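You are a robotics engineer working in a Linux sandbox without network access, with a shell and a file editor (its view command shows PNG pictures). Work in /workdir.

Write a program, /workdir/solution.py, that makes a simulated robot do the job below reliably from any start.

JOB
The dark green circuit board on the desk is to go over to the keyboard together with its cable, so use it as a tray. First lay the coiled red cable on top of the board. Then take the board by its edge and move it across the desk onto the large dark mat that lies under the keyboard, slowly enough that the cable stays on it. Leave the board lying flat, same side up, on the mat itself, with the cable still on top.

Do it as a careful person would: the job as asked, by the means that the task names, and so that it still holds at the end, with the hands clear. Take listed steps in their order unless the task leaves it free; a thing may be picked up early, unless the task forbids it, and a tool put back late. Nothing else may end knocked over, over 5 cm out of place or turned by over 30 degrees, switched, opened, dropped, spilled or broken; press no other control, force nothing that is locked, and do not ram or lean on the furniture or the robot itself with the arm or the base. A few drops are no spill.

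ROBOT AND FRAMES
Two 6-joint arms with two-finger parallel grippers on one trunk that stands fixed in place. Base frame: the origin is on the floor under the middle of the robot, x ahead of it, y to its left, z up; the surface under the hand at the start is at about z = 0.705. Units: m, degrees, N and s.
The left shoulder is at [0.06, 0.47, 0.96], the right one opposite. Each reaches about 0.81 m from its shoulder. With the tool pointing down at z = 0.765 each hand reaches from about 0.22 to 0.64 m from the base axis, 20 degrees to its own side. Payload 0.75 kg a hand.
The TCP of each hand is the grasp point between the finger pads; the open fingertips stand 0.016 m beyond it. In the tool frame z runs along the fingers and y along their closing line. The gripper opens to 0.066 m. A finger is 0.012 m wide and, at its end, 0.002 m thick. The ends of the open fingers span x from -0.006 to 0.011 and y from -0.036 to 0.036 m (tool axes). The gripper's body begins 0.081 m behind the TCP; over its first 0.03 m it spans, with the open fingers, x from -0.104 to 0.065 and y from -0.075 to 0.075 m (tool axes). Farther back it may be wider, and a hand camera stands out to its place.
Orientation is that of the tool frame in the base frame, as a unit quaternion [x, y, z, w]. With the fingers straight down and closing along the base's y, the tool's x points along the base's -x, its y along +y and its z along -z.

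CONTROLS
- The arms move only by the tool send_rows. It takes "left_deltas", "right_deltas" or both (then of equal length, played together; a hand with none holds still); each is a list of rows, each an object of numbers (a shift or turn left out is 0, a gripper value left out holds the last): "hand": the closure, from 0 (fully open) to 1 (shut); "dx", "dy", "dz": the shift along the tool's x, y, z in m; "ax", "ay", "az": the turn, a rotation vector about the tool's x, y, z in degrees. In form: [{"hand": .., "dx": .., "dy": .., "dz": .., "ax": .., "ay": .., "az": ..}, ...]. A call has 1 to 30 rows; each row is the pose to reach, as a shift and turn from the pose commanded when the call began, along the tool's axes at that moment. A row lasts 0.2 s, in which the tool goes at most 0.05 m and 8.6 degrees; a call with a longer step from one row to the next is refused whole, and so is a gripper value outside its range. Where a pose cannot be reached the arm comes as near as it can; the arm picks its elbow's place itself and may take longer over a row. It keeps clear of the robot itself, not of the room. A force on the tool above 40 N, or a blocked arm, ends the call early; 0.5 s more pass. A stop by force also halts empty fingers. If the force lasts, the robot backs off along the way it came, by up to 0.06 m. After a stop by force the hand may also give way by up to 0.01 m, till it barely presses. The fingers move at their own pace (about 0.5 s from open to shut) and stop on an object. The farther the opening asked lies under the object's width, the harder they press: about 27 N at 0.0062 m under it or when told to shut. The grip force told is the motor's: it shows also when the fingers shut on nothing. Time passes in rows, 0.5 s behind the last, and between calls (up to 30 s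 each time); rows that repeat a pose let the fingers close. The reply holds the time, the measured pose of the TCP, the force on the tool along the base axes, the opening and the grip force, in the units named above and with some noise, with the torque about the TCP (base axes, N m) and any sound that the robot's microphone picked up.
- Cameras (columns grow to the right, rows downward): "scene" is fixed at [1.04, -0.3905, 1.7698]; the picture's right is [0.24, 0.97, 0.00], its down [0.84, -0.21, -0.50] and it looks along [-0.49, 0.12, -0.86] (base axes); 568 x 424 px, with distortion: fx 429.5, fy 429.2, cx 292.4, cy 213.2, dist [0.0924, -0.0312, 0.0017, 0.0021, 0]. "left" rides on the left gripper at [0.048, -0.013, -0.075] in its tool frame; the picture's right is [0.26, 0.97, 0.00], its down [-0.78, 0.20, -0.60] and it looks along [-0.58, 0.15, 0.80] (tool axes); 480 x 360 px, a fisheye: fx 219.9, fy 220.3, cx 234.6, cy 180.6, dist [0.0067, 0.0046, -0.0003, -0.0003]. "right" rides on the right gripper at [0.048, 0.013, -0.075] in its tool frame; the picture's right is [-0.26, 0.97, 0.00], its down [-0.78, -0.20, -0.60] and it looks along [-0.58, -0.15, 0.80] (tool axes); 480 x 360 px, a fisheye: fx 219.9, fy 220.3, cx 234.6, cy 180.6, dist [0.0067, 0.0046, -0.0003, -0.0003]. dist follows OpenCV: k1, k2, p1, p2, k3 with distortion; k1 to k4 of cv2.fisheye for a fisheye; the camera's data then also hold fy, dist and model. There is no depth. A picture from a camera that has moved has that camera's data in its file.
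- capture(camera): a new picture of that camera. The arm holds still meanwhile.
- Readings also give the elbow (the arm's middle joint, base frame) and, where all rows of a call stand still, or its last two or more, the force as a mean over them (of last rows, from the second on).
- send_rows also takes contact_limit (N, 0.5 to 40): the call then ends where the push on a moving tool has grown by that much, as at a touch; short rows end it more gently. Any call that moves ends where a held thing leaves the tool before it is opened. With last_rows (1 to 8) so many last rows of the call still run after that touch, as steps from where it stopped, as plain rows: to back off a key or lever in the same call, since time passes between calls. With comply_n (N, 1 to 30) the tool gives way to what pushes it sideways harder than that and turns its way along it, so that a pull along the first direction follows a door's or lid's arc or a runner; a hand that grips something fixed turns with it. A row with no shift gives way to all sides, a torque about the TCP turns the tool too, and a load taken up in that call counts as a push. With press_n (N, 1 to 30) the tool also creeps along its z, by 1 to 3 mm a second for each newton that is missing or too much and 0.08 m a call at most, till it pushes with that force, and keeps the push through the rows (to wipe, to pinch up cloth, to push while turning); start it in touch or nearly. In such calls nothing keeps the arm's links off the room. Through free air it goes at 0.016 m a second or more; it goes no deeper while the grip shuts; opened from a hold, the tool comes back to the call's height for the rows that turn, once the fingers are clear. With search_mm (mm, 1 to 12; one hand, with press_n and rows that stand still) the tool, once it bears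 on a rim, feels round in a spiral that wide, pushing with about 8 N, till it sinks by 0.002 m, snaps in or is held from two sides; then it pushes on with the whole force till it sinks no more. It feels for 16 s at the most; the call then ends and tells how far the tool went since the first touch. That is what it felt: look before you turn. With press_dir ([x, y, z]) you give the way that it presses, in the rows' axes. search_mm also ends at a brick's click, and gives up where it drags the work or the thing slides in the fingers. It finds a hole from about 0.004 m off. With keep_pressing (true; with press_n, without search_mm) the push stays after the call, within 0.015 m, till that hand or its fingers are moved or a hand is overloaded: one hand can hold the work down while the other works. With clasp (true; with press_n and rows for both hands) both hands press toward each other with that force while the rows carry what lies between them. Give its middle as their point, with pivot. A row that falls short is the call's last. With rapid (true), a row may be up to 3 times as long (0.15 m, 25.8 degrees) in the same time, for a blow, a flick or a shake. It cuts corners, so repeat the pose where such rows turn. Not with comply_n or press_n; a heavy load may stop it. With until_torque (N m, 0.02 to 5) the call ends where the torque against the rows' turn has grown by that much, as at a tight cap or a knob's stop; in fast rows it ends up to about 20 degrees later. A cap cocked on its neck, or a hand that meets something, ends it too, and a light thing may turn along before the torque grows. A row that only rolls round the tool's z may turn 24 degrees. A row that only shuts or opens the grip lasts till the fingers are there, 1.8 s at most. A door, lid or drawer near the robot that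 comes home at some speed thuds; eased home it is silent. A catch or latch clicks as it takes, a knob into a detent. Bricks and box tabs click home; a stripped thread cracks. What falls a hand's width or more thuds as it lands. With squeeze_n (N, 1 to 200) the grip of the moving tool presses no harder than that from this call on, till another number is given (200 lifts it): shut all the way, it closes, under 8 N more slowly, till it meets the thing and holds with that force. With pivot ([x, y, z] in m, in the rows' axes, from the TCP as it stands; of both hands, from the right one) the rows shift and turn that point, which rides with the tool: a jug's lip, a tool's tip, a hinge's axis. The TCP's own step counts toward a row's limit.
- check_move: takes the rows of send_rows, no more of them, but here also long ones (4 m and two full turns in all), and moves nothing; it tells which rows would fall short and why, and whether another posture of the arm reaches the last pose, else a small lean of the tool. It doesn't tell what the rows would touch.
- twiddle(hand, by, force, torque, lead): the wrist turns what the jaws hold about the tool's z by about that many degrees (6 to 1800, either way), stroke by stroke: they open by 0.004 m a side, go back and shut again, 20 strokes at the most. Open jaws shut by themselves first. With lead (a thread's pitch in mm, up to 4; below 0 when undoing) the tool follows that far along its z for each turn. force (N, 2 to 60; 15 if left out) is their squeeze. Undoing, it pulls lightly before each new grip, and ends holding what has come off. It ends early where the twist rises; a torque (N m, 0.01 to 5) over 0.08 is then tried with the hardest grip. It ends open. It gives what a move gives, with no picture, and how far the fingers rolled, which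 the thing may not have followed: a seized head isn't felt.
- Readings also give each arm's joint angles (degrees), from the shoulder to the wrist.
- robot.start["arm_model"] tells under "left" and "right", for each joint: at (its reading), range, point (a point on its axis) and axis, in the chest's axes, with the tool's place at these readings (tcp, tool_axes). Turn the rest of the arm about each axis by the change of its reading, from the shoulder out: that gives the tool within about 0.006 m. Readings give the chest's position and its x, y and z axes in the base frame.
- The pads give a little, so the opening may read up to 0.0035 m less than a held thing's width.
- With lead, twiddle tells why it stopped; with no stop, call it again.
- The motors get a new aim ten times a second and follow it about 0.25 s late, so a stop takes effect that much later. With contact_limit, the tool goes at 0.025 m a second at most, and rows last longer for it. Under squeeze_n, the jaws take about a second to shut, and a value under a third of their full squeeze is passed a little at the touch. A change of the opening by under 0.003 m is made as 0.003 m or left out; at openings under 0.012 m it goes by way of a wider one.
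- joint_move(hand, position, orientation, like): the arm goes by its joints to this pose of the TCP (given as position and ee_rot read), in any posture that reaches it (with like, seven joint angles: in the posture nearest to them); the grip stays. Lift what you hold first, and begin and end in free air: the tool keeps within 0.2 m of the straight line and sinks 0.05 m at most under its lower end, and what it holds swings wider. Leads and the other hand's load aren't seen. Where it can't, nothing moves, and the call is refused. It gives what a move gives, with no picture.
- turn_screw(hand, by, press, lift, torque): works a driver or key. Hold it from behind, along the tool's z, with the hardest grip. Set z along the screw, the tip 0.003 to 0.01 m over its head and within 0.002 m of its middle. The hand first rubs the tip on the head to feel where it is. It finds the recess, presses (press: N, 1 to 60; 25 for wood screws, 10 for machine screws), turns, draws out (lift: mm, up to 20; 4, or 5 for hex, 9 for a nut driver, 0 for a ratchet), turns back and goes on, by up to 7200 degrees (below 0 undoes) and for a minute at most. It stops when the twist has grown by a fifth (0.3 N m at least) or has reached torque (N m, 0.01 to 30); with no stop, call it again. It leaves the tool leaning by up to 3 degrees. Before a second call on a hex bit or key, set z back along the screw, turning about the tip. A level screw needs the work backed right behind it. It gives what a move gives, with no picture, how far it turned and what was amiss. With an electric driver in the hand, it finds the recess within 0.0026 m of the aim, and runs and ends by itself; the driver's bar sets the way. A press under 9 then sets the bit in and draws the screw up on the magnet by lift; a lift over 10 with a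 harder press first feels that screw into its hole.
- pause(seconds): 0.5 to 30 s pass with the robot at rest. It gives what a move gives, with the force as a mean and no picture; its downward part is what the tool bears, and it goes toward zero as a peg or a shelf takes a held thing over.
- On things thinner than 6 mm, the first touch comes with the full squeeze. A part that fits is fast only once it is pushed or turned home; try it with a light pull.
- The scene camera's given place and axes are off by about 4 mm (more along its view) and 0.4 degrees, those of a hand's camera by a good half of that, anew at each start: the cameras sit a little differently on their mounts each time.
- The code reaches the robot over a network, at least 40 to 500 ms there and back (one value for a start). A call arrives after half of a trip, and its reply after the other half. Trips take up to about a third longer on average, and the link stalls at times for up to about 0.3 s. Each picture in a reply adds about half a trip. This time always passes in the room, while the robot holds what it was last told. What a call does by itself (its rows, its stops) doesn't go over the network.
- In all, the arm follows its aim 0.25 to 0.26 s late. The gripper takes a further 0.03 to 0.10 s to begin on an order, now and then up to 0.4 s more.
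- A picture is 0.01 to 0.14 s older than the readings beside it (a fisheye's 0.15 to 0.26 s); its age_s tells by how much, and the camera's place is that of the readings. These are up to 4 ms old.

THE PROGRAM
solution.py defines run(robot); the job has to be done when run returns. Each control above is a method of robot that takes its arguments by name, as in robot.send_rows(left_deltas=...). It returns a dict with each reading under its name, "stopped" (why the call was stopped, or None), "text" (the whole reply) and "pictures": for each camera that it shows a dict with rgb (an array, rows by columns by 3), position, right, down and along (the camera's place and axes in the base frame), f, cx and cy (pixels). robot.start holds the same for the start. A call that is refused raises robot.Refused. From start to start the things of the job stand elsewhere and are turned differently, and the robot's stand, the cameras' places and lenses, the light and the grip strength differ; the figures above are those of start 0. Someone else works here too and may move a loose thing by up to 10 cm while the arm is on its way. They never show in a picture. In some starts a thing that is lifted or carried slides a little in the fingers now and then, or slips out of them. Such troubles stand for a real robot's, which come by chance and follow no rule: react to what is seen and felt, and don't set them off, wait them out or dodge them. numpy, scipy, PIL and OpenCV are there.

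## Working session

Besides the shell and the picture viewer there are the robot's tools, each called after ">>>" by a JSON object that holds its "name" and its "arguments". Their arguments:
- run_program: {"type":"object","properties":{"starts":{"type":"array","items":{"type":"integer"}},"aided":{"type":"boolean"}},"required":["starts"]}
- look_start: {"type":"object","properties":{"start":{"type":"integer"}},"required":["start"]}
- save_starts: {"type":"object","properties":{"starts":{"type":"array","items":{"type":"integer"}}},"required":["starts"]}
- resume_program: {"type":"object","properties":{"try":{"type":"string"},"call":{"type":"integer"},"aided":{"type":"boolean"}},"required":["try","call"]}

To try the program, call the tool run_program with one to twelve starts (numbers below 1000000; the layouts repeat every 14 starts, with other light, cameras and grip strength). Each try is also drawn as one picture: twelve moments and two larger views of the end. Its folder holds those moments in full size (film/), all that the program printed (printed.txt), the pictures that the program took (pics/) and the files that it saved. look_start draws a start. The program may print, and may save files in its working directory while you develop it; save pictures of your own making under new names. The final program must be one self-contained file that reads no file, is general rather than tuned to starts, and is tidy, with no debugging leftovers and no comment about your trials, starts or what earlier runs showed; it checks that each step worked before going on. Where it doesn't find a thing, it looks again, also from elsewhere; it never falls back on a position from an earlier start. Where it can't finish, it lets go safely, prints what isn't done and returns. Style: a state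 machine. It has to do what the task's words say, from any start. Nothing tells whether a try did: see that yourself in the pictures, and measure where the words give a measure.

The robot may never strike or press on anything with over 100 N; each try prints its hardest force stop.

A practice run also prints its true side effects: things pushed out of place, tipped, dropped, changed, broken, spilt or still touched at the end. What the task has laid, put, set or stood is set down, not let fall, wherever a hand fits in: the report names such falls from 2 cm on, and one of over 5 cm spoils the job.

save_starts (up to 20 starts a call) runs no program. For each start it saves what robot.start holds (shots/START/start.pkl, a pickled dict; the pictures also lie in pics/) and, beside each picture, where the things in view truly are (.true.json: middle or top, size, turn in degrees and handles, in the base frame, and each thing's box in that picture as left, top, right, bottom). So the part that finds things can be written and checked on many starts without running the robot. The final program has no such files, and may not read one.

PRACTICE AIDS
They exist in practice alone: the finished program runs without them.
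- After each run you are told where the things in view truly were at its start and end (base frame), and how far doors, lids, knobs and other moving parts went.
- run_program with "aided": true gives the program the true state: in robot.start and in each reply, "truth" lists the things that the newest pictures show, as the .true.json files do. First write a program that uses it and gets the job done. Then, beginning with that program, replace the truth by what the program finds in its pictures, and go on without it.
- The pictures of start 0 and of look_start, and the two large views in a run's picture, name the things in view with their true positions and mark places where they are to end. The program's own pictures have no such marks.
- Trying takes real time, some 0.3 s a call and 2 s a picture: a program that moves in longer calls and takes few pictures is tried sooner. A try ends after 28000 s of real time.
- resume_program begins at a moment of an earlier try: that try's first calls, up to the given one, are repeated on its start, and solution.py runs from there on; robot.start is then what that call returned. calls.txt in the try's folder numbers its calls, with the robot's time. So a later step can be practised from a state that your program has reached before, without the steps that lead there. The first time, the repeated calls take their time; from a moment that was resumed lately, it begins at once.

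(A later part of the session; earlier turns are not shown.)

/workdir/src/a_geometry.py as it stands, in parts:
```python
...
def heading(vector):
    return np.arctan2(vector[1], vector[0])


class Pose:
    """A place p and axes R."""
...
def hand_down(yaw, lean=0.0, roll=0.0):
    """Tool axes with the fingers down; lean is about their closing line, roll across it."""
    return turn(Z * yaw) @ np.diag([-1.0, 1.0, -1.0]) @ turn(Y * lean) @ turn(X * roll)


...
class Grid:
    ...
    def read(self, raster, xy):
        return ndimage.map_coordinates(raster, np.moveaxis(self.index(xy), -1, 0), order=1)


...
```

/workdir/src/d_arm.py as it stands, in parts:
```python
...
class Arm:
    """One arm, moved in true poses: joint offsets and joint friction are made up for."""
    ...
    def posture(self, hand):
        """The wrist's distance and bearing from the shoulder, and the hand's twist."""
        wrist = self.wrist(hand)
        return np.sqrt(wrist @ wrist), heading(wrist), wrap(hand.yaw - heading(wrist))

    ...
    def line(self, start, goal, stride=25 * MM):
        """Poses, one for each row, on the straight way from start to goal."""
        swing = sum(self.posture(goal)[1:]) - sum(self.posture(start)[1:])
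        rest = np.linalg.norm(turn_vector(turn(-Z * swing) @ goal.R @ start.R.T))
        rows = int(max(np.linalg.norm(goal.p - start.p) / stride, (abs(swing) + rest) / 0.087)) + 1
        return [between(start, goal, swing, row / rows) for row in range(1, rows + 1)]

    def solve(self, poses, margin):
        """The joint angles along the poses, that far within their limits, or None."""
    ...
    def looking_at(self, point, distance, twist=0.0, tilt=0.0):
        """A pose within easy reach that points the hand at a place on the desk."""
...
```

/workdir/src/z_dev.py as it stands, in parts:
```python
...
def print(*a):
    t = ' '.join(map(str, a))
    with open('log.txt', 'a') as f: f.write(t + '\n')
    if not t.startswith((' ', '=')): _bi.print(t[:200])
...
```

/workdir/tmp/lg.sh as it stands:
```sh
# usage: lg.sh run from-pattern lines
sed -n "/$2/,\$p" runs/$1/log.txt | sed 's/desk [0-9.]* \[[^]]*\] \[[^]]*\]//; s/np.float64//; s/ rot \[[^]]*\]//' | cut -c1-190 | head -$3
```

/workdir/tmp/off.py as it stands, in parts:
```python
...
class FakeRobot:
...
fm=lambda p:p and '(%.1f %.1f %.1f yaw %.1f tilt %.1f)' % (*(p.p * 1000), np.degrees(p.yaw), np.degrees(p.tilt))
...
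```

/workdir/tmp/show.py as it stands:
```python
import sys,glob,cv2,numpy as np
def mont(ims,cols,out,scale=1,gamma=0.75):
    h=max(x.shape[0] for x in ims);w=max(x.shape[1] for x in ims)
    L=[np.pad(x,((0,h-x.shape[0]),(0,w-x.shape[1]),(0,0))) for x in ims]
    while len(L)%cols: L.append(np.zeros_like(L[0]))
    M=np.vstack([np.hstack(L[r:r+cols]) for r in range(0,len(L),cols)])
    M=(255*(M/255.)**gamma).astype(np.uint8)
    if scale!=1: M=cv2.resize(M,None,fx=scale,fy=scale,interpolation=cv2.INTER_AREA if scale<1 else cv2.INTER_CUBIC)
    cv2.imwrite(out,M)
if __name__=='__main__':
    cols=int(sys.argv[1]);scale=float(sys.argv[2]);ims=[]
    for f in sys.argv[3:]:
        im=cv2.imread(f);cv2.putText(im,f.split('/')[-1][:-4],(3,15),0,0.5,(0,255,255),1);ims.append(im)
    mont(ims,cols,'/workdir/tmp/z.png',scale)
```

>>> {"name": "run_program", "arguments": {"starts": [21,22,23,24,25,26,27,33]}}

```text
start 21: the program ran to its end; ended at 123 s after 66 calls; force stops 0; side effects: none; picture: runs/016_start21/film.png
truly, at the start (base frame, m): coiled cable middle [0.408, 0.114, 0.712], turned -51.0 degrees; sound card middle [0.491, 0.321, 0.714], turned -103.0 degrees; desk pad middle [0.417, -0.36, 0.696], turned -90.0 degrees; control key middle [0.486, -0.219, 0.726], slid to -0.0 (shut 0.0, open 0.004); function key middle [0.47, -0.239, 0.726], slid to -0.0 (shut 0.0, open 0.004); alt key middle [0.454, -0.258, 0.726], slid to -0.0 (shut 0.0, open 0.004); shift key middle [0.496, -0.237, 0.727], slid to -0.0 (shut 0.0, open 0.004); letter z key middle [0.476, -0.261, 0.727], slid to -0.0 (shut 0.0, open 0.004); letter x key middle [0.464, -0.275, 0.727], slid to -0.0 (shut 0.0, open 0.004); caps lock key middle [0.514, -0.246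, 0.728], slid to -0.0 (shut 0.0, open 0.004); letter c key middle [0.452, -0.29, 0.727], slid to -0.0 (shut 0.0, open 0.004); letter a key middle [0.497, -0.266, 0.728], slid to -0.0 (shut 0.0, open 0.004); letter s key middle [0.485, -0.28, 0.728], slid to -0.0 (shut 0.0, open 0.004); letter v key middle [0.44, -0.304, 0.727], slid to -0.0 (shut 0.0, open 0.004); letter d key middle [0.472, -0.295, 0.728], slid to -0.0 (shut 0.0, open 0.004); space key middle [0.404, -0.317, 0.726], slid to -0.0 (shut 0.0, open 0.004)
truly, at the end (base frame, m): coiled cable middle [0.416, -0.083, 0.719], turned -175.0 degrees; sound card middle [0.411, -0.081, 0.716], turned 89.0 degrees; desk pad middle [0.417, -0.36, 0.696], turned -90.0 degrees; second alt key middle [0.353, -0.377, 0.726], slid to -0.0 (shut 0.0, open 0.004); menu key middle [0.338, -0.396, 0.726], slid to -0.0 (shut 0.0, open 0.004); slash key middle [0.366, -0.391, 0.727], slid to -0.0 (shut 0.0, open 0.004); dot key middle [0.378, -0.377, 0.727], slid to -0.0 (shut 0.0, open 0.004); comma key middle [0.391, -0.362, 0.727], slid to -0.0 (shut 0.0, open 0.004); semicolon key middle [0.387, -0.396, 0.728], slid to -0.0 (shut 0.0, open 0.004); second shift key middle [0.343, -0.419, 0.727], slid to -0.0 (shut 0.0, open 0.004); quote key middle [0.375, -0.411, 0.728], slid to -0.0 (shut 0.0, open 0.004); second control key middle [0.321, -0.416, 0.726], slid to -0.0 (shut 0.0, open 0.004); letter l key middle [0.399, -0.382, 0.728], slid to -0.0 (shut 0.0, open 0.004); letter m key middle [0.403, -0.348, 0.727], slid to -0.0 (shut 0.0, open 0.004); letter k key middle [0.411, -0.367, 0.728], slid to -0.0 (shut 0.0, open 0.004); enter key middle [0.355, -0.435, 0.728], slid to -0.0 (shut 0.0, open 0.004)
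truly, parts that move: control key slides from 0 (shut) to 4 (open) mm: -0 at the start, -0 to -0 on the way, -0 at the end; function key slides from 0 (shut) to 4 (open) mm: -0 at the start, -0 to -0 on the way, -0 at the end; alt key slides from 0 (shut) to 4 (open) mm: -0 at the start, -0 to -0 on the way, -0 at the end; shift key slides from 0 (shut) to 4 (open) mm: -0 at the start, -0 to -0 on the way, -0 at the end; letter z key slides from 0 (shut) to 4 (open) mm: -0 at the start, -0 to -0 on the way, -0 at the end; letter x key slides from 0 (shut) to 4 (open) mm: -0 at the start, -0 to -0 on the way, -0 at the end; caps lock key slides from 0 (shut) to 4 (open) mm: -0 at the start, -0 to -0 on the way, -0 at the end; letter c key slides from 0 (shut) to 4 (open) mm: -0 at the start, -0 to -0 on the way, -0 at the end
Done: the board lies on the mat with the cable on top.
end board (423.6 -73.0 706.6 yaw 89.5 tilt 0.3) margins 22 26

start 22: the program ran to its end; ended at 468 s after 215 calls; force stops 0; side effects: none; picture: runs/016_start22/film.png
truly, at the start (base frame, m): coiled cable middle [0.45, 0.073, 0.712], turned -7.0 degrees; sound card middle [0.471, 0.23, 0.714], turned -96.0 degrees; desk pad middle [0.417, -0.41, 0.696], turned -90.0 degrees; control key middle [0.486, -0.269, 0.726], slid to -0.0 (shut 0.0, open 0.004); function key middle [0.47, -0.289, 0.726], slid to -0.0 (shut 0.0, open 0.004); shift key middle [0.496, -0.287, 0.727], slid to -0.0 (shut 0.0, open 0.004); alt key middle [0.454, -0.307, 0.726], slid to -0.0 (shut 0.0, open 0.004); letter z key middle [0.476, -0.311, 0.727], slid to -0.0 (shut 0.0, open 0.004); caps lock key middle [0.514, -0.296, 0.728], slid to -0.0 (shut 0.0, open 0.004); letter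 x key middle [0.464, -0.325, 0.727], slid to -0.0 (shut 0.0, open 0.004); letter a key middle [0.497, -0.316, 0.728], slid to -0.0 (shut 0.0, open 0.004); tab key middle [0.53, -0.306, 0.729], slid to -0.0 (shut 0.0, open 0.004); letter s key middle [0.485, -0.33, 0.728], slid to -0.0 (shut 0.0, open 0.004); letter c key middle [0.452, -0.34, 0.727], slid to -0.0 (shut 0.0, open 0.004); letter q key middle [0.515, -0.324, 0.729], slid to -0.0 (shut 0.0, open 0.004); letter d key middle [0.473, -0.345, 0.728], slid to -0.0 (shut 0.0, open 0.004)
truly, at the end (base frame, m): coiled cable middle [0.594, -0.181, 0.718], turned -32.0 degrees; sound card middle [0.59, -0.167, 0.716], turned 60.0 degrees; desk pad middle [0.417, -0.41, 0.696], turned -90.0 degrees; space key middle [0.404, -0.367, 0.726], slid to -0.0 (shut 0.0, open 0.004); second alt key middle [0.353, -0.427, 0.726], slid to -0.0 (shut 0.0, open 0.004); comma key middle [0.391, -0.412, 0.727], slid to -0.0 (shut 0.0, open 0.004); letter m key middle [0.403, -0.398, 0.727], slid to -0.0 (shut 0.0, open 0.004); dot key middle [0.378, -0.427, 0.727], slid to -0.0 (shut 0.0, open 0.004); letter n key middle [0.415, -0.383, 0.727], slid to -0.0 (shut 0.0, open 0.004); slash key middle [0.366, -0.441, 0.727], slid to -0.0 (shut 0.0, open 0.004); letter b key middle [0.427, -0.369, 0.727], slid to -0.0 (shut 0.0, open 0.004); letter k key middle [0.411, -0.417, 0.728], slid to -0.0 (shut 0.0, open 0.004); menu key middle [0.338, -0.445, 0.726], slid to -0.0 (shut 0.0, open 0.004); letter l key middle [0.399, -0.432, 0.728], slid to -0.0 (shut 0.0, open 0.004); letter j key middle [0.424, -0.403, 0.728], slid to -0.0 (shut 0.0, open 0.004); semicolon key middle [0.387, -0.446, 0.728], slid to -0.0 (shut 0.0,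 open 0.004)
truly, parts that move: control key slides from 0 (shut) to 4 (open) mm: -0 at the start, -0 to -0 on the way, -0 at the end; function key slides from 0 (shut) to 4 (open) mm: -0 at the start, -0 to -0 on the way, -0 at the end; shift key slides from 0 (shut) to 4 (open) mm: -0 at the start, -0 to -0 on the way, -0 at the end; alt key slides from 0 (shut) to 4 (open) mm: -0 at the start, -0 to -0 on the way, -0 at the end; letter z key slides from 0 (shut) to 4 (open) mm: -0 at the start, -0 to -0 on the way, -0 at the end; caps lock key slides from 0 (shut) to 4 (open) mm: -0 at the start, -0 to -0 on the way, -0 at the end; letter x key slides from 0 (shut) to 4 (open) mm: -0 at the start, -0 to -0 on the way, -0 at the end; letter a key slides from 0 (shut) to 4 (open) mm: -0 at the start, -0 to -0 on the way, -0 at the end
move_board: the board is slipping from the fingers
move_board: the board is slipping from the fingers
recover: the left arm was stopped: stopped in row 1 (left hand): the held thing left the tool; the commanded pose is now the measured one
move_board: the board is slipping from the fingers
move_board: the left arm was stopped: stopped in row 5 (left hand): the held thing left the tool; the commanded pose is now the measured one
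move_board: the board is slipping from the fingers
move_board: the right arm was stopped: stopped in row 9 (right hand): the held thing left the tool; the commanded pose is now the measured one
Done: the board lies on the mat with the cable on top.
end board (588.8 -166.1 705.4 yaw 59.9 tilt 0.3) margins 29 28

start 23: the program ran to its end; ended at 238 s after 115 calls; force stops 0; side effects: none; picture: runs/016_start23/film.png
truly, at the start (base frame, m): coiled cable middle [0.437, 0.014, 0.712], turned -102.0 degrees; sound card middle [0.413, 0.219, 0.714], turned 155.0 degrees; desk pad middle [0.417, -0.46, 0.696], turned -90.0 degrees; control key middle [0.486, -0.319, 0.726], slid to -0.0 (shut 0.0, open 0.004); function key middle [0.469, -0.339, 0.726], slid to -0.0 (shut 0.0, open 0.004); alt key middle [0.454, -0.358, 0.726], slid to -0.0 (shut 0.0, open 0.004); shift key middle [0.496, -0.337, 0.727], slid to -0.0 (shut 0.0, open 0.004); letter z key middle [0.476, -0.361, 0.727], slid to -0.0 (shut 0.0, open 0.004); caps lock key middle [0.514, -0.346, 0.728], slid to -0.0 (shut 0.0, open 0.004); letter x key middle [0.464, -0.375, 0.727], slid to -0.0 (shut 0.0, open 0.004); letter a key middle [0.497, -0.366, 0.728], slid to -0.0 (shut 0.0, open 0.004); letter c key middle [0.452, -0.39, 0.727], slid to -0.0 (shut 0.0, open 0.004); letter s key middle [0.485, -0.38, 0.728], slid to -0.0 (shut 0.0, open 0.004); tab key middle [0.53, -0.356, 0.729], slid to -0.0 (shut 0.0, open 0.004); letter v key middle [0.44, -0.404, 0.727], slid to -0.0 (shut 0.0, open 0.004); letter d key middle [0.472, -0.395, 0.728], slid to -0.0 (shut 0.0, open 0.004)
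truly, at the end (base frame, m): coiled cable middle [0.603, -0.22, 0.719], turned 150.0 degrees; sound card middle [0.599, -0.219, 0.716], turned 60.0 degrees; desk pad middle [0.417, -0.46, 0.696], turned -90.0 degrees; space key middle [0.404, -0.417, 0.726], slid to -0.0 (shut 0.0, open 0.004); letter n key middle [0.415, -0.433, 0.727], slid to -0.0 (shut 0.0, open 0.004); letter b key middle [0.427, -0.419, 0.727], slid to -0.0 (shut 0.0, open 0.004); letter m key middle [0.403, -0.448, 0.727], slid to -0.0 (shut 0.0, open 0.004); letter v key middle [0.44, -0.404, 0.727], slid to -0.0 (shut 0.0, open 0.004); comma key middle [0.391, -0.462, 0.727], slid to -0.0 (shut 0.0, open 0.004); letter c key middle [0.452, -0.39, 0.727], slid to -0.0 (shut 0.0, open 0.004); alt key middle [0.454, -0.358, 0.726], slid to -0.0 (shut 0.0, open 0.004); second alt key middle [0.353, -0.477, 0.726], slid to -0.0 (shut 0.0, open 0.004); letter h key middle [0.436, -0.438, 0.728], slid to -0.0 (shut 0.0, open 0.004); dot key middle [0.378, -0.477, 0.727], slid to -0.0 (shut 0.0, open 0.004); letter j key middle [0.423, -0.453, 0.728], slid to -0.0 (shut 0.0, open 0.004); letter g key middle [0.448, -0.424, 0.728], slid to -0.0 (shut 0.0, open 0.004)
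truly, parts that move: control key slides from 0 (shut) to 4 (open) mm: -0 at the start, -0 to -0 on the way, -0 at the end; function key slides from 0 (shut) to 4 (open) mm: -0 at the start, -0 to -0 on the way, -0 at the end; alt key slides from 0 (shut) to 4 (open) mm: -0 at the start, -0 to -0 on the way, -0 at the end; shift key slides from 0 (shut) to 4 (open) mm: -0 at the start, -0 to -0 on the way, -0 at the end; letter z key slides from 0 (shut) to 4 (open) mm: -0 at the start, -0 to -0 on the way, -0 at the end; caps lock key slides from 0 (shut) to 4 (open) mm: -0 at the start, -0 to -0 on the way, -0 at the end; letter x key slides from 0 (shut) to 4 (open) mm: -0 at the start, -0 to -0 on the way, -0 at the end; letter a key slides from 0 (shut) to 4 (open) mm: -0 at the start, -0 to -0 on the way, -0 at the end
take_cable: the cable is no longer where it was
Done: the board lies on the mat with the cable on top.
end board (603.9 -216.6 705.9 yaw 60.3 tilt 0.2) margins 32 30

start 24: the program ran to its end; ended at 196 s after 105 calls; force stops 0; side effects: none; picture: runs/016_start24/film.png
truly, at the start (base frame, m): coiled cable middle [0.409, 0.075, 0.712], turned 84.0 degrees; sound card middle [0.476, 0.254, 0.714], turned -68.0 degrees; desk pad middle [0.417, -0.41, 0.696], turned -90.0 degrees; control key middle [0.486, -0.269, 0.726], slid to -0.0 (shut 0.0, open 0.004); function key middle [0.469, -0.289, 0.726], slid to -0.0 (shut 0.0, open 0.004); alt key middle [0.454, -0.308, 0.726], slid to -0.0 (shut 0.0, open 0.004); shift key middle [0.496, -0.287, 0.727], slid to -0.0 (shut 0.0, open 0.004); letter z key middle [0.476, -0.311, 0.727], slid to -0.0 (shut 0.0, open 0.004); letter x key middle [0.464, -0.325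, 0.727], slid to -0.0 (shut 0.0, open 0.004); caps lock key middle [0.514, -0.296, 0.728], slid to -0.0 (shut 0.0, open 0.004); letter a key middle [0.497, -0.316, 0.728], slid to -0.0 (shut 0.0, open 0.004); letter c key middle [0.452, -0.34, 0.727], slid to -0.0 (shut 0.0, open 0.004); letter s key middle [0.485, -0.33, 0.728], slid to -0.0 (shut 0.0, open 0.004); letter v key middle [0.44, -0.354, 0.727], slid to -0.0 (shut 0.0, open 0.004); tab key middle [0.53, -0.306, 0.729], slid to -0.0 (shut 0.0, open 0.004); letter d key middle [0.472, -0.345, 0.728], slid to -0.0 (shut 0.0, open 0.004)
truly, at the end (base frame, m): coiled cable middle [0.588, -0.164, 0.719], turned -35.0 degrees; sound card middle [0.584, -0.163, 0.716], turned 60.0 degrees; desk pad middle [0.417, -0.41, 0.696], turned -90.0 degrees; space key middle [0.404, -0.367, 0.726], slid to -0.0 (shut 0.0, open 0.004); second alt key middle [0.353, -0.427, 0.726], slid to -0.0 (shut 0.0, open 0.004); comma key middle [0.391, -0.412, 0.727], slid to -0.0 (shut 0.0, open 0.004); letter m key middle [0.403, -0.398, 0.727], slid to -0.0 (shut 0.0, open 0.004); dot key middle [0.378, -0.427, 0.727], slid to -0.0 (shut 0.0, open 0.004); letter n key middle [0.415, -0.383, 0.727], slid to -0.0 (shut 0.0, open 0.004); slash key middle [0.366, -0.441, 0.727], slid to -0.0 (shut 0.0, open 0.004); menu key middle [0.338, -0.446, 0.726], slid to -0.0 (shut 0.0, open 0.004); letter k key middle [0.411, -0.417, 0.728], slid to -0.0 (shut 0.0, open 0.004); letter b key middle [0.427, -0.369, 0.727], slid to -0.0 (shut 0.0, open 0.004); letter l key middle [0.399, -0.432, 0.728], slid to -0.0 (shut 0.0, open 0.004); letter j key middle [0.423, -0.403, 0.728], slid to -0.0 (shut 0.0, open 0.004); semicolon key middle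 [0.387, -0.446, 0.728], slid to -0.0 (shut 0.0, open 0.004)
truly, parts that move: control key slides from 0 (shut) to 4 (open) mm: -0 at the start, -0 to -0 on the way, -0 at the end; function key slides from 0 (shut) to 4 (open) mm: -0 at the start, -0 to -0 on the way, -0 at the end; alt key slides from 0 (shut) to 4 (open) mm: -0 at the start, -0 to -0 on the way, -0 at the end; shift key slides from 0 (shut) to 4 (open) mm: -0 at the start, -0 to -0 on the way, -0 at the end; letter z key slides from 0 (shut) to 4 (open) mm: -0 at the start, -0 to -0 on the way, -0 at the end; letter x key slides from 0 (shut) to 4 (open) mm: -0 at the start, -0 to -0 on the way, -0 at the end; caps lock key slides from 0 (shut) to 4 (open) mm: -0 at the start, -0 to -0 on the way, -0 at the end; letter a key slides from 0 (shut) to 4 (open) mm: -0 at the start, -0 to -0 on the way, -0 at the end
Done: the board lies on the mat with the cable on top.
end board (585.1 -161.4 707.1 yaw 60.2 tilt 0.2) margins 26 25

start 25: the program ran to its end; ended at 151 s after 77 calls; force stops 0; side effects: none; picture: runs/016_start25/film.png
truly, at the start (base frame, m): coiled cable middle [0.525, 0.135, 0.712], turned -12.0 degrees; sound card middle [0.468, 0.312, 0.714], turned 11.0 degrees; desk pad middle [0.517, -0.36, 0.696], turned -90.0 degrees; control key middle [0.586, -0.219, 0.726], slid to -0.0 (shut 0.0, open 0.004); function key middle [0.57, -0.239, 0.726], slid to -0.0 (shut 0.0, open 0.004); alt key middle [0.554, -0.258, 0.726], slid to -0.0 (shut 0.0, open 0.004); shift key middle [0.596, -0.237, 0.727], slid to -0.0 (shut 0.0, open 0.004); letter z key middle [0.576, -0.261, 0.727], slid to -0.0 (shut 0.0, open 0.004); letter x key middle [0.564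, -0.275, 0.727], slid to -0.0 (shut 0.0, open 0.004); space key middle [0.504, -0.317, 0.726], slid to -0.0 (shut 0.0, open 0.004); letter c key middle [0.552, -0.29, 0.727], slid to -0.0 (shut 0.0, open 0.004); letter v key middle [0.54, -0.304, 0.727], slid to -0.0 (shut 0.0, open 0.004); letter b key middle [0.527, -0.319, 0.727], slid to -0.0 (shut 0.0, open 0.004); caps lock key middle [0.614, -0.246, 0.728], slid to -0.0 (shut 0.0, open 0.004); letter a key middle [0.597, -0.266, 0.728], slid to -0.0 (shut 0.0, open 0.004); letter s key middle [0.585, -0.28, 0.728], slid to -0.0 (shut 0.0, open 0.004)
truly, at the end (base frame, m): coiled cable middle [0.517, -0.016, 0.717], turned 0.0 degrees; sound card middle [0.504, -0.013, 0.716], turned 91.0 degrees; desk pad middle [0.517, -0.36, 0.696], turned -90.0 degrees; second control key middle [0.421, -0.416, 0.726], slid to -0.0 (shut 0.0, open 0.004); back arrow key middle [0.402, -0.438, 0.726], slid to -0.0 (shut 0.0, open 0.004); down arrow key middle [0.39, -0.453, 0.726], slid to -0.0 (shut 0.0, open 0.004); menu key middle [0.438, -0.396, 0.726], slid to -0.0 (shut 0.0, open 0.004); forward arrow key middle [0.378, -0.467, 0.726], slid to -0.0 (shut 0.0, open 0.004); second alt key middle [0.453, -0.377, 0.726], slid to -0.0 (shut 0.0, open 0.004); second shift key middle [0.443, -0.419, 0.727], slid to -0.0 (shut 0.0, open 0.004); up arrow key middle [0.404, -0.465, 0.727], slid to -0.0 (shut 0.0, open 0.004); slash key middle [0.466, -0.391, 0.727], slid to -0.0 (shut 0.0, open 0.004); keypad zero key middle [0.356, -0.493, 0.726], slid to -0.0 (shut 0.0, open 0.004); enter key middle [0.455, -0.435, 0.728], slid to -0.0 (shut 0.0, open 0.004); dot key middle [0.478, -0.377, 0.727], slid to -0.0 (shut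 0.0, open 0.004); keypad one key middle [0.376, -0.498, 0.727], slid to -0.0 (shut 0.0, open 0.004)
truly, parts that move: control key slides from 0 (shut) to 4 (open) mm: -0 at the start, -0 to -0 on the way, -0 at the end; function key slides from 0 (shut) to 4 (open) mm: -0 at the start, -0 to -0 on the way, -0 at the end; alt key slides from 0 (shut) to 4 (open) mm: -0 at the start, -0 to -0 on the way, -0 at the end; shift key slides from 0 (shut) to 4 (open) mm: -0 at the start, -0 to -0 on the way, -0 at the end; letter z key slides from 0 (shut) to 4 (open) mm: -0 at the start, -0 to -0 on the way, -0 at the end; letter x key slides from 0 (shut) to 4 (open) mm: -0 at the start, -0 to -0 on the way, -0 at the end; space key slides from 0 (shut) to 4 (open) mm: -0 at the start, -0 to -0 on the way, -0 at the end; letter c key slides from 0 (shut) to 4 (open) mm: -0 at the start, -0 to -0 on the way, -0 at the end
move_board: the board is slipping from the fingers
move_board: the board is slipping from the fingers
inspect: the left arm can't reach that far
inspect: the left arm can't reach that far
inspect: the left arm can't reach that far
inspect: the left arm can't reach that far
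inspect: the left arm can't reach that far
inspect: the left arm can't reach that far
inspect: the left arm can't reach that far
inspect: the left arm can't reach that far
inspect: the left arm can't reach that far
inspect: the left arm can't reach that far
inspect: the left arm can't reach that far
inspect: the left arm can't reach that far
inspect: the left arm can't reach that far
inspect: the left arm can't reach that far
Not done: the cable was not seen lying on the board.
Not done: the board was not seen lying flat on the mat.
end board (505.0 -23.2 704.6 yaw 89.9 tilt 0.0) margins -46 101

start 26: the program ran to its end; ended at 245 s after 109 calls; force stops 0; side effects: none; picture: runs/016_start26/film.png
truly, at the start (base frame, m): coiled cable middle [0.402, 0.047, 0.712], turned 117.0 degrees; sound card middle [0.385, 0.252, 0.714], turned -81.0 degrees; desk pad middle [0.417, -0.46, 0.696], turned -90.0 degrees; control key middle [0.486, -0.319, 0.726], slid to -0.0 (shut 0.0, open 0.004); function key middle [0.469, -0.339, 0.726], slid to -0.0 (shut 0.0, open 0.004); alt key middle [0.454, -0.358, 0.726], slid to -0.0 (shut 0.0, open 0.004); shift key middle [0.496, -0.337, 0.727], slid to -0.0 (shut 0.0, open 0.004); letter z key middle [0.476, -0.361, 0.727], slid to -0.0 (shut 0.0, open 0.004); caps lock key middle [0.514, -0.346, 0.728], slid to -0.0 (shut 0.0, open 0.004); letter x key middle [0.464, -0.375, 0.727], slid to -0.0 (shut 0.0, open 0.004); letter a key middle [0.497, -0.366, 0.728], slid to -0.0 (shut 0.0, open 0.004); letter c key middle [0.452, -0.39, 0.727], slid to -0.0 (shut 0.0, open 0.004); letter s key middle [0.485, -0.38, 0.728], slid to -0.0 (shut 0.0, open 0.004); tab key middle [0.53, -0.356, 0.729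], slid to -0.0 (shut 0.0, open 0.004); letter v key middle [0.44, -0.404, 0.727], slid to -0.0 (shut 0.0, open 0.004); letter d key middle [0.472, -0.395, 0.728], slid to -0.0 (shut 0.0, open 0.004)
truly, at the end (base frame, m): coiled cable middle [0.605, -0.22, 0.719], turned -34.0 degrees; sound card middle [0.6, -0.216, 0.716], turned 60.0 degrees; desk pad middle [0.417, -0.46, 0.696], turned -90.0 degrees; space key middle [0.404, -0.417, 0.726], slid to -0.0 (shut 0.0, open 0.004); letter n key middle [0.415, -0.433, 0.727], slid to -0.0 (shut 0.0, open 0.004); letter b key middle [0.427, -0.419, 0.727], slid to -0.0 (shut 0.0, open 0.004); letter m key middle [0.403, -0.448, 0.727], slid to -0.0 (shut 0.0, open 0.004); letter v key middle [0.44, -0.404, 0.727], slid to -0.0 (shut 0.0, open 0.004); comma key middle [0.391, -0.462, 0.727], slid to -0.0 (shut 0.0, open 0.004); second alt key middle [0.353, -0.477, 0.726], slid to -0.0 (shut 0.0, open 0.004); letter c key middle [0.452, -0.39, 0.727], slid to -0.0 (shut 0.0, open 0.004); dot key middle [0.378, -0.477, 0.727], slid to -0.0 (shut 0.0, open 0.004); alt key middle [0.454, -0.358, 0.726], slid to -0.0 (shut 0.0, open 0.004); letter h key middle [0.436, -0.438, 0.728], slid to -0.0 (shut 0.0, open 0.004); letter j key middle [0.423, -0.453, 0.728], slid to -0.0 (shut 0.0, open 0.004); letter g key middle [0.448, -0.424, 0.728], slid to -0.0 (shut 0.0, open 0.004)
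truly, parts that move: control key slides from 0 (shut) to 4 (open) mm: -0 at the start, -0 to -0 on the way, -0 at the end; function key slides from 0 (shut) to 4 (open) mm: -0 at the start, -0 to -0 on the way, -0 at the end; alt key slides from 0 (shut) to 4 (open) mm: -0 at the start, -0 to -0 on the way, -0 at the end; shift key slides from 0 (shut) to 4 (open) mm: -0 at the start, -0 to -0 on the way, -0 at the end; letter z key slides from 0 (shut) to 4 (open) mm: -0 at the start, -0 to -0 on the way, -0 at the end; caps lock key slides from 0 (shut) to 4 (open) mm: -0 at the start, -0 to -0 on the way, -0 at the end; letter x key slides from 0 (shut) to 4 (open) mm: -0 at the start, -0 to -0 on the way, -0 at the end; letter a key slides from 0 (shut) to 4 (open) mm: -0 at the start, -0 to -0 on the way, -0 at the end
Done: the board lies on the mat with the cable on top.
end board (604.3 -209.9 705.8 yaw 60.5 tilt 0.3) margins 31 32

start 27: the program ran to its end; ended at 195 s after 107 calls; force stops 0; side effects: none; picture: runs/016_start27/film.png
truly, at the start (base frame, m): coiled cable middle [0.448, 0.088, 0.712], turned 6.0 degrees; sound card middle [0.423, 0.299, 0.714], turned -66.0 degrees; desk pad middle [0.417, -0.41, 0.696], turned -90.0 degrees; control key middle [0.486, -0.269, 0.726], slid to -0.0 (shut 0.0, open 0.004); function key middle [0.469, -0.289, 0.726], slid to -0.0 (shut 0.0, open 0.004); shift key middle [0.496, -0.287, 0.727], slid to -0.0 (shut 0.0, open 0.004); alt key middle [0.454, -0.308, 0.726], slid to -0.0 (shut 0.0, open 0.004); letter z key middle [0.476, -0.311, 0.727], slid to -0.0 (shut 0.0, open 0.004); caps lock key middle [0.514, -0.296, 0.728], slid to -0.0 (shut 0.0, open 0.004); letter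 x key middle [0.464, -0.325, 0.727], slid to -0.0 (shut 0.0, open 0.004); letter a key middle [0.497, -0.316, 0.728], slid to -0.0 (shut 0.0, open 0.004); tab key middle [0.53, -0.306, 0.729], slid to -0.0 (shut 0.0, open 0.004); letter s key middle [0.485, -0.33, 0.728], slid to -0.0 (shut 0.0, open 0.004); letter c key middle [0.452, -0.34, 0.727], slid to -0.0 (shut 0.0, open 0.004); letter q key middle [0.515, -0.324, 0.729], slid to -0.0 (shut 0.0, open 0.004); letter d key middle [0.472, -0.345, 0.728], slid to -0.0 (shut 0.0, open 0.004)
truly, at the end (base frame, m): coiled cable middle [0.595, -0.159, 0.719], turned -21.0 degrees; sound card middle [0.59, -0.154, 0.716], turned 75.0 degrees; desk pad middle [0.417, -0.41, 0.696], turned -90.0 degrees; second alt key middle [0.353, -0.427, 0.726], slid to -0.0 (shut 0.0, open 0.004); space key middle [0.404, -0.367, 0.726], slid to -0.0 (shut 0.0, open 0.004); comma key middle [0.391, -0.412, 0.727], slid to -0.0 (shut 0.0, open 0.004); letter m key middle [0.403, -0.398, 0.727], slid to -0.0 (shut 0.0, open 0.004); dot key middle [0.378, -0.427, 0.727], slid to -0.0 (shut 0.0, open 0.004); letter n key middle [0.415, -0.383, 0.727], slid to -0.0 (shut 0.0, open 0.004); slash key middle [0.366, -0.441, 0.727], slid to -0.0 (shut 0.0, open 0.004); menu key middle [0.338, -0.446, 0.726], slid to -0.0 (shut 0.0, open 0.004); letter k key middle [0.411, -0.417, 0.728], slid to -0.0 (shut 0.0, open 0.004); letter l key middle [0.399, -0.432, 0.728], slid to -0.0 (shut 0.0, open 0.004); letter b key middle [0.427, -0.369, 0.727], slid to -0.0 (shut 0.0, open 0.004); letter j key middle [0.423, -0.403, 0.728], slid to -0.0 (shut 0.0, open 0.004); semicolon key middle [0.387, -0.446, 0.728], slid to -0.0 (shut 0.0,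 open 0.004)
truly, parts that move: control key slides from 0 (shut) to 4 (open) mm: -0 at the start, -0 to -0 on the way, -0 at the end; function key slides from 0 (shut) to 4 (open) mm: -0 at the start, -0 to -0 on the way, -0 at the end; shift key slides from 0 (shut) to 4 (open) mm: -0 at the start, -0 to -0 on the way, -0 at the end; alt key slides from 0 (shut) to 4 (open) mm: -0 at the start, -0 to -0 on the way, -0 at the end; letter z key slides from 0 (shut) to 4 (open) mm: -0 at the start, -0 to -0 on the way, -0 at the end; caps lock key slides from 0 (shut) to 4 (open) mm: -0 at the start, -0 to -0 on the way, -0 at the end; letter x key slides from 0 (shut) to 4 (open) mm: -0 at the start, -0 to -0 on the way, -0 at the end; letter a key slides from 0 (shut) to 4 (open) mm: -0 at the start, -0 to -0 on the way, -0 at the end
Done: the board lies on the mat with the cable on top.
end board (594.7 -148.6 709.2 yaw 75.2 tilt 0.0) margins 30 27

start 33: the program ran to its end; ended at 393 s after 223 calls; force stops 0; side effects: none; picture: runs/016_start33/film.png
truly, at the start (base frame, m): coiled cable middle [0.436, 0.021, 0.712], turned 92.0 degrees; sound card middle [0.595, 0.172, 0.714], turned -80.0 degrees; desk pad middle [0.417, -0.46, 0.696], turned -90.0 degrees; control key middle [0.486, -0.319, 0.726], slid to -0.0 (shut 0.0, open 0.004); function key middle [0.469, -0.339, 0.726], slid to -0.0 (shut 0.0, open 0.004); alt key middle [0.454, -0.358, 0.726], slid to -0.0 (shut 0.0, open 0.004); shift key middle [0.496, -0.337, 0.727], slid to -0.0 (shut 0.0, open 0.004); letter z key middle [0.476, -0.361, 0.727], slid to -0.0 (shut 0.0, open 0.004); letter x key middle [0.464, -0.375, 0.727], slid to -0.0 (shut 0.0, open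 0.004); caps lock key middle [0.514, -0.346, 0.728], slid to -0.0 (shut 0.0, open 0.004); letter c key middle [0.452, -0.39, 0.727], slid to -0.0 (shut 0.0, open 0.004); letter a key middle [0.497, -0.366, 0.728], slid to -0.0 (shut 0.0, open 0.004); letter s key middle [0.485, -0.38, 0.728], slid to -0.0 (shut 0.0, open 0.004); letter v key middle [0.44, -0.404, 0.727], slid to -0.0 (shut 0.0, open 0.004); letter d key middle [0.472, -0.395, 0.728], slid to -0.0 (shut 0.0, open 0.004); tab key middle [0.53, -0.356, 0.729], slid to -0.0 (shut 0.0, open 0.004)
truly, at the end (base frame, m): coiled cable middle [0.605, -0.203, 0.719], turned 164.0 degrees; sound card middle [0.603, -0.204, 0.716], turned 75.0 degrees; desk pad middle [0.417, -0.46, 0.696], turned -90.0 degrees; space key middle [0.404, -0.417, 0.726], slid to -0.0 (shut 0.0, open 0.004); letter b key middle [0.427, -0.419, 0.727], slid to -0.0 (shut 0.0, open 0.004); letter n key middle [0.415, -0.433, 0.727], slid to -0.0 (shut 0.0, open 0.004); letter v key middle [0.44, -0.404, 0.727], slid to -0.0 (shut 0.0, open 0.004); letter m key middle [0.403, -0.448, 0.727], slid to -0.0 (shut 0.0, open 0.004); letter c key middle [0.452, -0.39, 0.727], slid to -0.0 (shut 0.0, open 0.004); alt key middle [0.454, -0.358, 0.726], slid to -0.0 (shut 0.0, open 0.004); comma key middle [0.391, -0.462, 0.727], slid to -0.0 (shut 0.0, open 0.004); letter h key middle [0.436, -0.438, 0.728], slid to -0.0 (shut 0.0, open 0.004); letter g key middle [0.448, -0.424, 0.728], slid to -0.0 (shut 0.0, open 0.004); letter x key middle [0.464, -0.375, 0.727], slid to -0.0 (shut 0.0, open 0.004); letter j key middle [0.423, -0.453, 0.728], slid to -0.0 (shut 0.0, open 0.004); second alt key middle [0.353, -0.477, 0.726], slid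 to -0.0 (shut 0.0, open 0.004)
truly, parts that move: control key slides from 0 (shut) to 4 (open) mm: -0 at the start, -0 to -0 on the way, -0 at the end; function key slides from 0 (shut) to 4 (open) mm: -0 at the start, -0 to -0 on the way, -0 at the end; alt key slides from 0 (shut) to 4 (open) mm: -0 at the start, -0 to -0 on the way, -0 at the end; shift key slides from 0 (shut) to 4 (open) mm: -0 at the start, -0 to -0 on the way, -0 at the end; letter z key slides from 0 (shut) to 4 (open) mm: -0 at the start, -0 to -0 on the way, -0 at the end; letter x key slides from 0 (shut) to 4 (open) mm: -0 at the start, -0 to -0 on the way, -0 at the end; caps lock key slides from 0 (shut) to 4 (open) mm: -0 at the start, -0 to -0 on the way, -0 at the end; letter c key slides from 0 (shut) to 4 (open) mm: -0 at the start, -0 to -0 on the way, -0 at the end
take_cable: the cable is no longer where it was
take_cable: the left arm was stopped: stopped in row 8 (left hand): the held thing left the tool; the commanded pose is now the measured one
take_cable: the left arm was stopped: stopped in row 6 (left hand): the held thing left the tool; the commanded pose is now the measured one
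move_board: the board is slipping from the fingers
move_board: the board is slipping from the fingers
move_board: the board is slipping from the fingers
Done: the board lies on the mat with the cable on top.
end board (597.9 -204.8 707.5 yaw 74.7 tilt 0.1) margins 31 27
```

```bash
cd /workdir && sh tmp/lg.sh 016_start25 '== take_board' 200 | tail -62 | head -36
```

```text
== move_board call 64 t 122
   65 l to (459.3 286.0 737.7 yaw 23.7 tilt 19.9) miss [-1.7 -1.1 -2.8] F [ 15  -6 -12] gap 0.7
   66 inhand True [30, 0.6] tip [-2.5 82.   7.2] board (484.1 207.0 713.5 yaw 23.5 tilt 0.5) 
   67 l to (441.0 186.5 738.6 yaw 44.1 tilt 19.9) miss [ 0.2  0.8 -1.8] F [ 16  -8 -10] gap 0.7
   68 inhand True [30, 0.5] tip [-2.4 81.5  7.7] board (492.5 123.7 714.8 yaw 43.7 tilt 0.5) 
   69 l to (420.6 88.1 739.3 yaw 75.9 tilt 19.9) miss [-0.5  2.8 -3.7] F [-11  11   5] gap 0.7
   70 inhand True [30, 0.8] tip [-2.8 81.7  7.3] board (497.7 64.2 714.4 yaw 75.4 tilt 0.3) 
   71 l to (423.3 -18.6 739.3 yaw 90.3 tilt 19.9) miss [ 0.   2.  -3.8] F [-14  19   4] gap 0.7
   72 inhand True [30, 0.7] tip [-3.1 81.1 14.2] board (504.4 -22.5 707.3 yaw 90.1 tilt 0.7) 
move_board: the board is slipping from the fingers
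== recover call 72 t 136
   73 l to (423.4 -16.8 732.7 yaw 90.4 tilt 19.3) miss [ 0.6 -0.5 -0.5] F [-8 11  5] gap 0.5
   74 gap 14.0 -> 13.4 force 0.0 hand (424.5 -17.8 732.0 yaw 90.2 tilt 19.3)
   75 l to (424.5 -17.8 762.0 yaw 90.2 tilt 19.3) miss [-1.8  0.9 -3. ] F [ 12 -14  -8] gap 13.4
== inspect call 75 t 142
inspect: the left arm can't reach that far
== recover call 76 t 145
== inspect call 76 t 145
inspect: the left arm can't reach that far
== recover call 76 t 145
== inspect call 76 t 145
inspect: the left arm can't reach that far
== recover call 76 t 145
== inspect call 76 t 145
inspect: the left arm can't reach that far
== recover call 76 t 145
== inspect call 76 t 145
inspect: the left arm can't reach that far
== recover call 76 t 145
== inspect call 76 t 145
inspect: the left arm can't reach that far
== recover call 76 t 145
== inspect call 76 t 145
inspect: the left arm can't reach that far
== recover call 76 t 145
== inspect call 76 t 145
```

```bash
cd /workdir && grep "inhand\|way\|slipping\|stopped:" runs/016_start22/log.txt | cut -c1-150 | sed 's/lift 0.0130*1//'
```

```text
  cable way left grip (-19.6 21.1 18.0 yaw -145.0 tilt 0.0) seat (0.0 10.0 5.0 yaw -90.0 tilt 0.0) reach 0.512 0.510
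  way left grip (-4.0 82.2 19.5 yaw 180.0 tilt 0.0) to (399.0 25.0 705.4 yaw 90.0 tilt 0.0) rows 56  reach 0.549 0.518 margin
   45 inhand True [45, 0.5] tip [ 0.7 82.2  4. ] board (467.3 226.4 704.5 yaw -96.6 tilt 0.2) 
   47 inhand True [37, 1.1] tip [ 1.2 83.5  6.8] board (462.2 225.7 711.2 yaw -96.3 tilt 0.7) 
   49 inhand True [32, 1.5] tip [ 0.7 82.9  5.4] board (464.8 226.8 717.1 yaw -96.9 tilt 0.3) 
   51 inhand True [38, 1.1] tip [ 6.5 82.2 18.5] board (451.2 178.1 704.0 yaw -119.9 tilt 0.5) 
move_board: the board is slipping from the fingers
  way left grip (-4.0 82.2 19.5 yaw 180.0 tilt 0.0) to (399.0 25.0 705.4 yaw 90.0 tilt 0.0) rows 46  reach 0.571 0.518 margin
   67 inhand True [52, 0.7] tip [ 0.9 82.8  5.6] board (449.4 179.1 703.9 yaw -120.4 tilt 0.5) 
   69 inhand True [47, 0.9] tip [ 0.9 83.1  6.5] board (445.0 182.9 709.6 yaw -120.1 tilt 1.8) 
   71 inhand True [46, 0.7] tip [ 0.6 82.  20.5] board (456.0 173.9 705.5 yaw -120.4 tilt 0.7) 
move_board: the board is slipping from the fingers
recover: the left arm was stopped: stopped in row 1 (left hand): the held thing left the tool; the commanded pose is now the measured one
  way left grip (2.2 82.2 21.0 yaw -0.0 tilt 10.0) to (374.0 -75.0 705.4 yaw -0.0 tilt 0.0) rows 45  reach 0.575 0.543 margin
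   86 inhand True [32, 0.5] tip [ 1.  82.3  3.7] board (452.0 175.0 704.2 yaw -120.0 tilt 0.1) 
   88 inhand True [32, 0.6] tip [ 1.  82.5 11.2] board (455.7 174.6 707.8 yaw -119.9 tilt 0.5) 
   90 inhand True [33, 0.7] tip [ 1.2 82.  10.9] board (454.3 175.1 715.7 yaw -120.1 tilt 0.6) 
   92 inhand True [29, 0.7] tip [ 0.9 82.4 12.1] board (437.5 125.8 715.1 yaw -80.5 tilt 0.7) 
move_board: the board is slipping from the fingers
  way left grip (2.2 82.2 21.0 yaw -0.0 tilt 10.0) to (374.0 -75.0 705.3 yaw -0.0 tilt 0.0) rows 36  reach 0.544 0.543 margin
  106 inhand True [37, 0.4] tip [-0.2 82.   5.4] board (438.7 126.0 704.1 yaw -80.2 tilt 0.3) 
  108 inhand True [37, 0.7] tip [-0.1 82.   6.5] board (435.3 125.2 712.9 yaw -80.0 tilt 0.4) 
move_board: the left arm was stopped: stopped in row 5 (left hand): the held thing left the tool; the commanded pose is now the measured one
  way left grip (2.2 82.2 21.0 yaw -0.0 tilt 10.0) to (374.0 -75.0 705.4 yaw -0.0 tilt 0.0) rows 33  reach 0.535 0.543 margin
  122 inhand True [31, 0.5] tip [ 0.7 82.1  5.2] board (412.6 108.8 704.9 yaw -81.8 tilt 0.4) 
  124 inhand True [27, 0.5] tip [ 0.8 82.2  5.4] board (412.3 109.4 715.6 yaw -81.6 tilt 0.1) 
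  126 inhand True [26, 0.6] tip [ 0.6 82.1  5.5] board (398.3 44.3 716.5 yaw -56.7 tilt 0.6) 
  128 inhand True [27, 0.8] tip [ 0.5 81.5  5.8] board (389.6 -6.6 719.5 yaw -17.8 tilt 0.1) 
  130 inhand True [26, 0.7] tip [ 0.1 81.8  5.9] board (375.4 -73.3 711.5 yaw 0.1 tilt 0.7) 
  132 inhand True [25, 0.8] tip [ 0.8 81.4  3.6] board (375.9 -74.3 707.1 yaw 0.6 tilt 0.2) 
  way right grip (2.2 82.2 21.0 yaw -0.0 tilt 10.0) to (574.0 -170.0 706.6 yaw 60.0 tilt 0.0) rows 32  reach 0.556 0.530 marg
  way right grip (2.2 82.2 21.0 yaw -0.0 tilt 10.0) to (610.0 -158.0 706.5 yaw 75.0 tilt 0.0) rows 37  reach 0.562 0.553 marg
  161 inhand True [30, 0.6] tip [-0.2 82.3  1.8] board (383.9 -71.2 706.4 yaw 2.1 tilt 0.2) 
  163 inhand True [34, 1.2] tip [-0.9 82.9  4.1] board (382.1 -75.4 707.8 yaw 1.9 tilt 1.1) 
  165 inhand True [35, 1.3] tip [-0.6 82.8  4.1] board (382.4 -72.4 715.1 yaw 2.0 tilt 0.9) 
  167 inhand True [30, 0.7] tip [ 0.6 82.4 17.6] board (428.6 -87.9 706.1 yaw 27.3 tilt 0.3) 
move_board: the board is slipping from the fingers
  way right grip (2.2 82.2 21.0 yaw -0.0 tilt 10.0) to (570.0 -148.0 706.6 yaw 75.0 tilt 0.0) rows 25  reach 0.537 0.526 marg
  181 inhand True [43, 0.4] tip [ 0.5 82.8  4.4] board (429.4 -87.0 706.1 yaw 26.8 tilt 0.0) 
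  183 inhand True [44, 1.4] tip [-0.1 83.5  7. ] board (428.9 -89.3 714.1 yaw 26.5 tilt 0.3) 
  185 inhand True [39, 1.3] tip [-0.3 83.6  7.1] board (469.4 -103.5 719.1 yaw 49.4 tilt 0.3) 
move_board: the right arm was stopped: stopped in row 9 (right hand): the held thing left the tool; the commanded pose is now the measured one
  way right grip (2.2 82.2 21.0 yaw -0.0 tilt 10.0) to (590.0 -168.0 706.5 yaw 60.0 tilt 0.0) rows 14  reach 0.503 0.544 marg
  199 inhand True [36, 0.5] tip [ 1.1 82.6  5. ] board (495.6 -112.7 705.3 yaw 64.6 tilt 0.3) 
  201 inhand True [35, 1.2] tip [ 0.1 83.5  6.1] board (493.8 -114.4 712.4 yaw 65.2 tilt 0.9) 
  203 inhand True [34, 1.1] tip [ 0.8 83.2  6.5] board (495.7 -111.9 718.3 yaw 64.8 tilt 0.1) 
  205 inhand True [27, 1.0] tip [ 0.5 83.1  6.3] board (543.5 -142.8 716.2 yaw 62.1 tilt 0.4) 
  207 inhand True [31, 0.9] tip [ 0.6 83.6  6.8] board (588.3 -167.4 715.4 yaw 60.0 tilt 0.2) 
  209 inhand True [32, 1.0] tip [ 0.8 83.2  6.1] board (589.3 -166.8 706.8 yaw 59.9 tilt 0.5) 
```

```bash
cd /workdir && grep -B2 -A3 "call 75" runs/016_start25/log.txt | head -3; tail -3 runs/016_start25/calls.txt | cut -c1-300; grep " way " runs/016_start25/log.txt | tail -1; cat > tmp/k2.py <<'EOF'
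exec(open('/workdir/tmp/off.py').read())
rb=FakeRobot(11);a=Arm(rb,'left')
for flip,lean in ((0,-20),(0,20)):
    h=Pose((.4245,-.0178,.885),hand_down(np.radians(90.2),np.radians(lean)))
    p=a.solve(a.line(a.hand,h),0.02)
    print(lean,a.posture(h),p and np.degrees(p[-1]))
    if p:
        j0=a.joints;a.joints=p[-1]
        pt=np.array([.505,-.023,.705])
        g=a.looking_at(pt,.17,-heading(pt-a.shoulder)/2,0);print(fm(g),a.posture(g))
        print([round(a.posture(x)[0],3) for x in a.line(h,g)], a.solve(a.line(h,g),0.02) is not None)
        a.joints=j0
EOF
python3 tmp/k2.py
```

```text
   74 gap 14.0 -> 13.4 force 0.0 hand (424.5 -17.8 732.0 yaw 90.2 tilt 19.3)
   75 l to (424.5 -17.8 762.0 yaw 90.2 tilt 19.3) miss [-1.8  0.9 -3. ] rot [ 0.5  0.1 -0.3] F [ 12 -14  -8] gap 13.4
== inspect call 75 t 142
75 141.8 s send_rows
76 144.8 s send_rows
77 150.6 s send_rows
  way left grip (7.2 82.2 19.2 yaw -0.0 tilt 20.0) to (505.0 -25.0 705.3 yaw 90.0 tilt 0.0) rows 35 lift 0.013000000000000001 reach 0.490 0.557 margins -44 99 room 37
-20 (np.float64(0.6745514878947602), np.float64(-0.9906132154062668), np.float64(2.564900200705152)) None
20 (np.float64(0.5667503131904504), np.float64(-0.8558881727940263), np.float64(2.4301751580929114)) [ 49.02  46.81  52.63  14.21  65.79 135.02]
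(466.0 20.3 885.0 yaw -24.0 tilt 20.1) (np.float64(0.5488754976192566), np.float64(-0.8367310485102327), np.float64(0.4183655242551163))
[np.float64(0.572), np.float64(0.577), np.float64(0.582), np.float64(0.587), np.float64(0.591), np.float64(0.594), np.float64(0.598), np.float64(0.6), np.float64(0.603), np.float64(0.605), np.float64(0.606), np.float64(0.607), np.float64(0.607), np.float64(0.607), np.float64(0.606), np.float64(0.605), np.float64(0.603), np.float64(0.601), np.float64(0.599), np.float64(0.596), np.float64(0.592), np.float64(0.589), np.float64(0.585), np.float64(0.581), np.float64(0.576), np.float64(0.572), np.float64(0.567), np.float64(0.562), np.float64(0.558), np.float64(0.553), np.float64(0.549)] False
```

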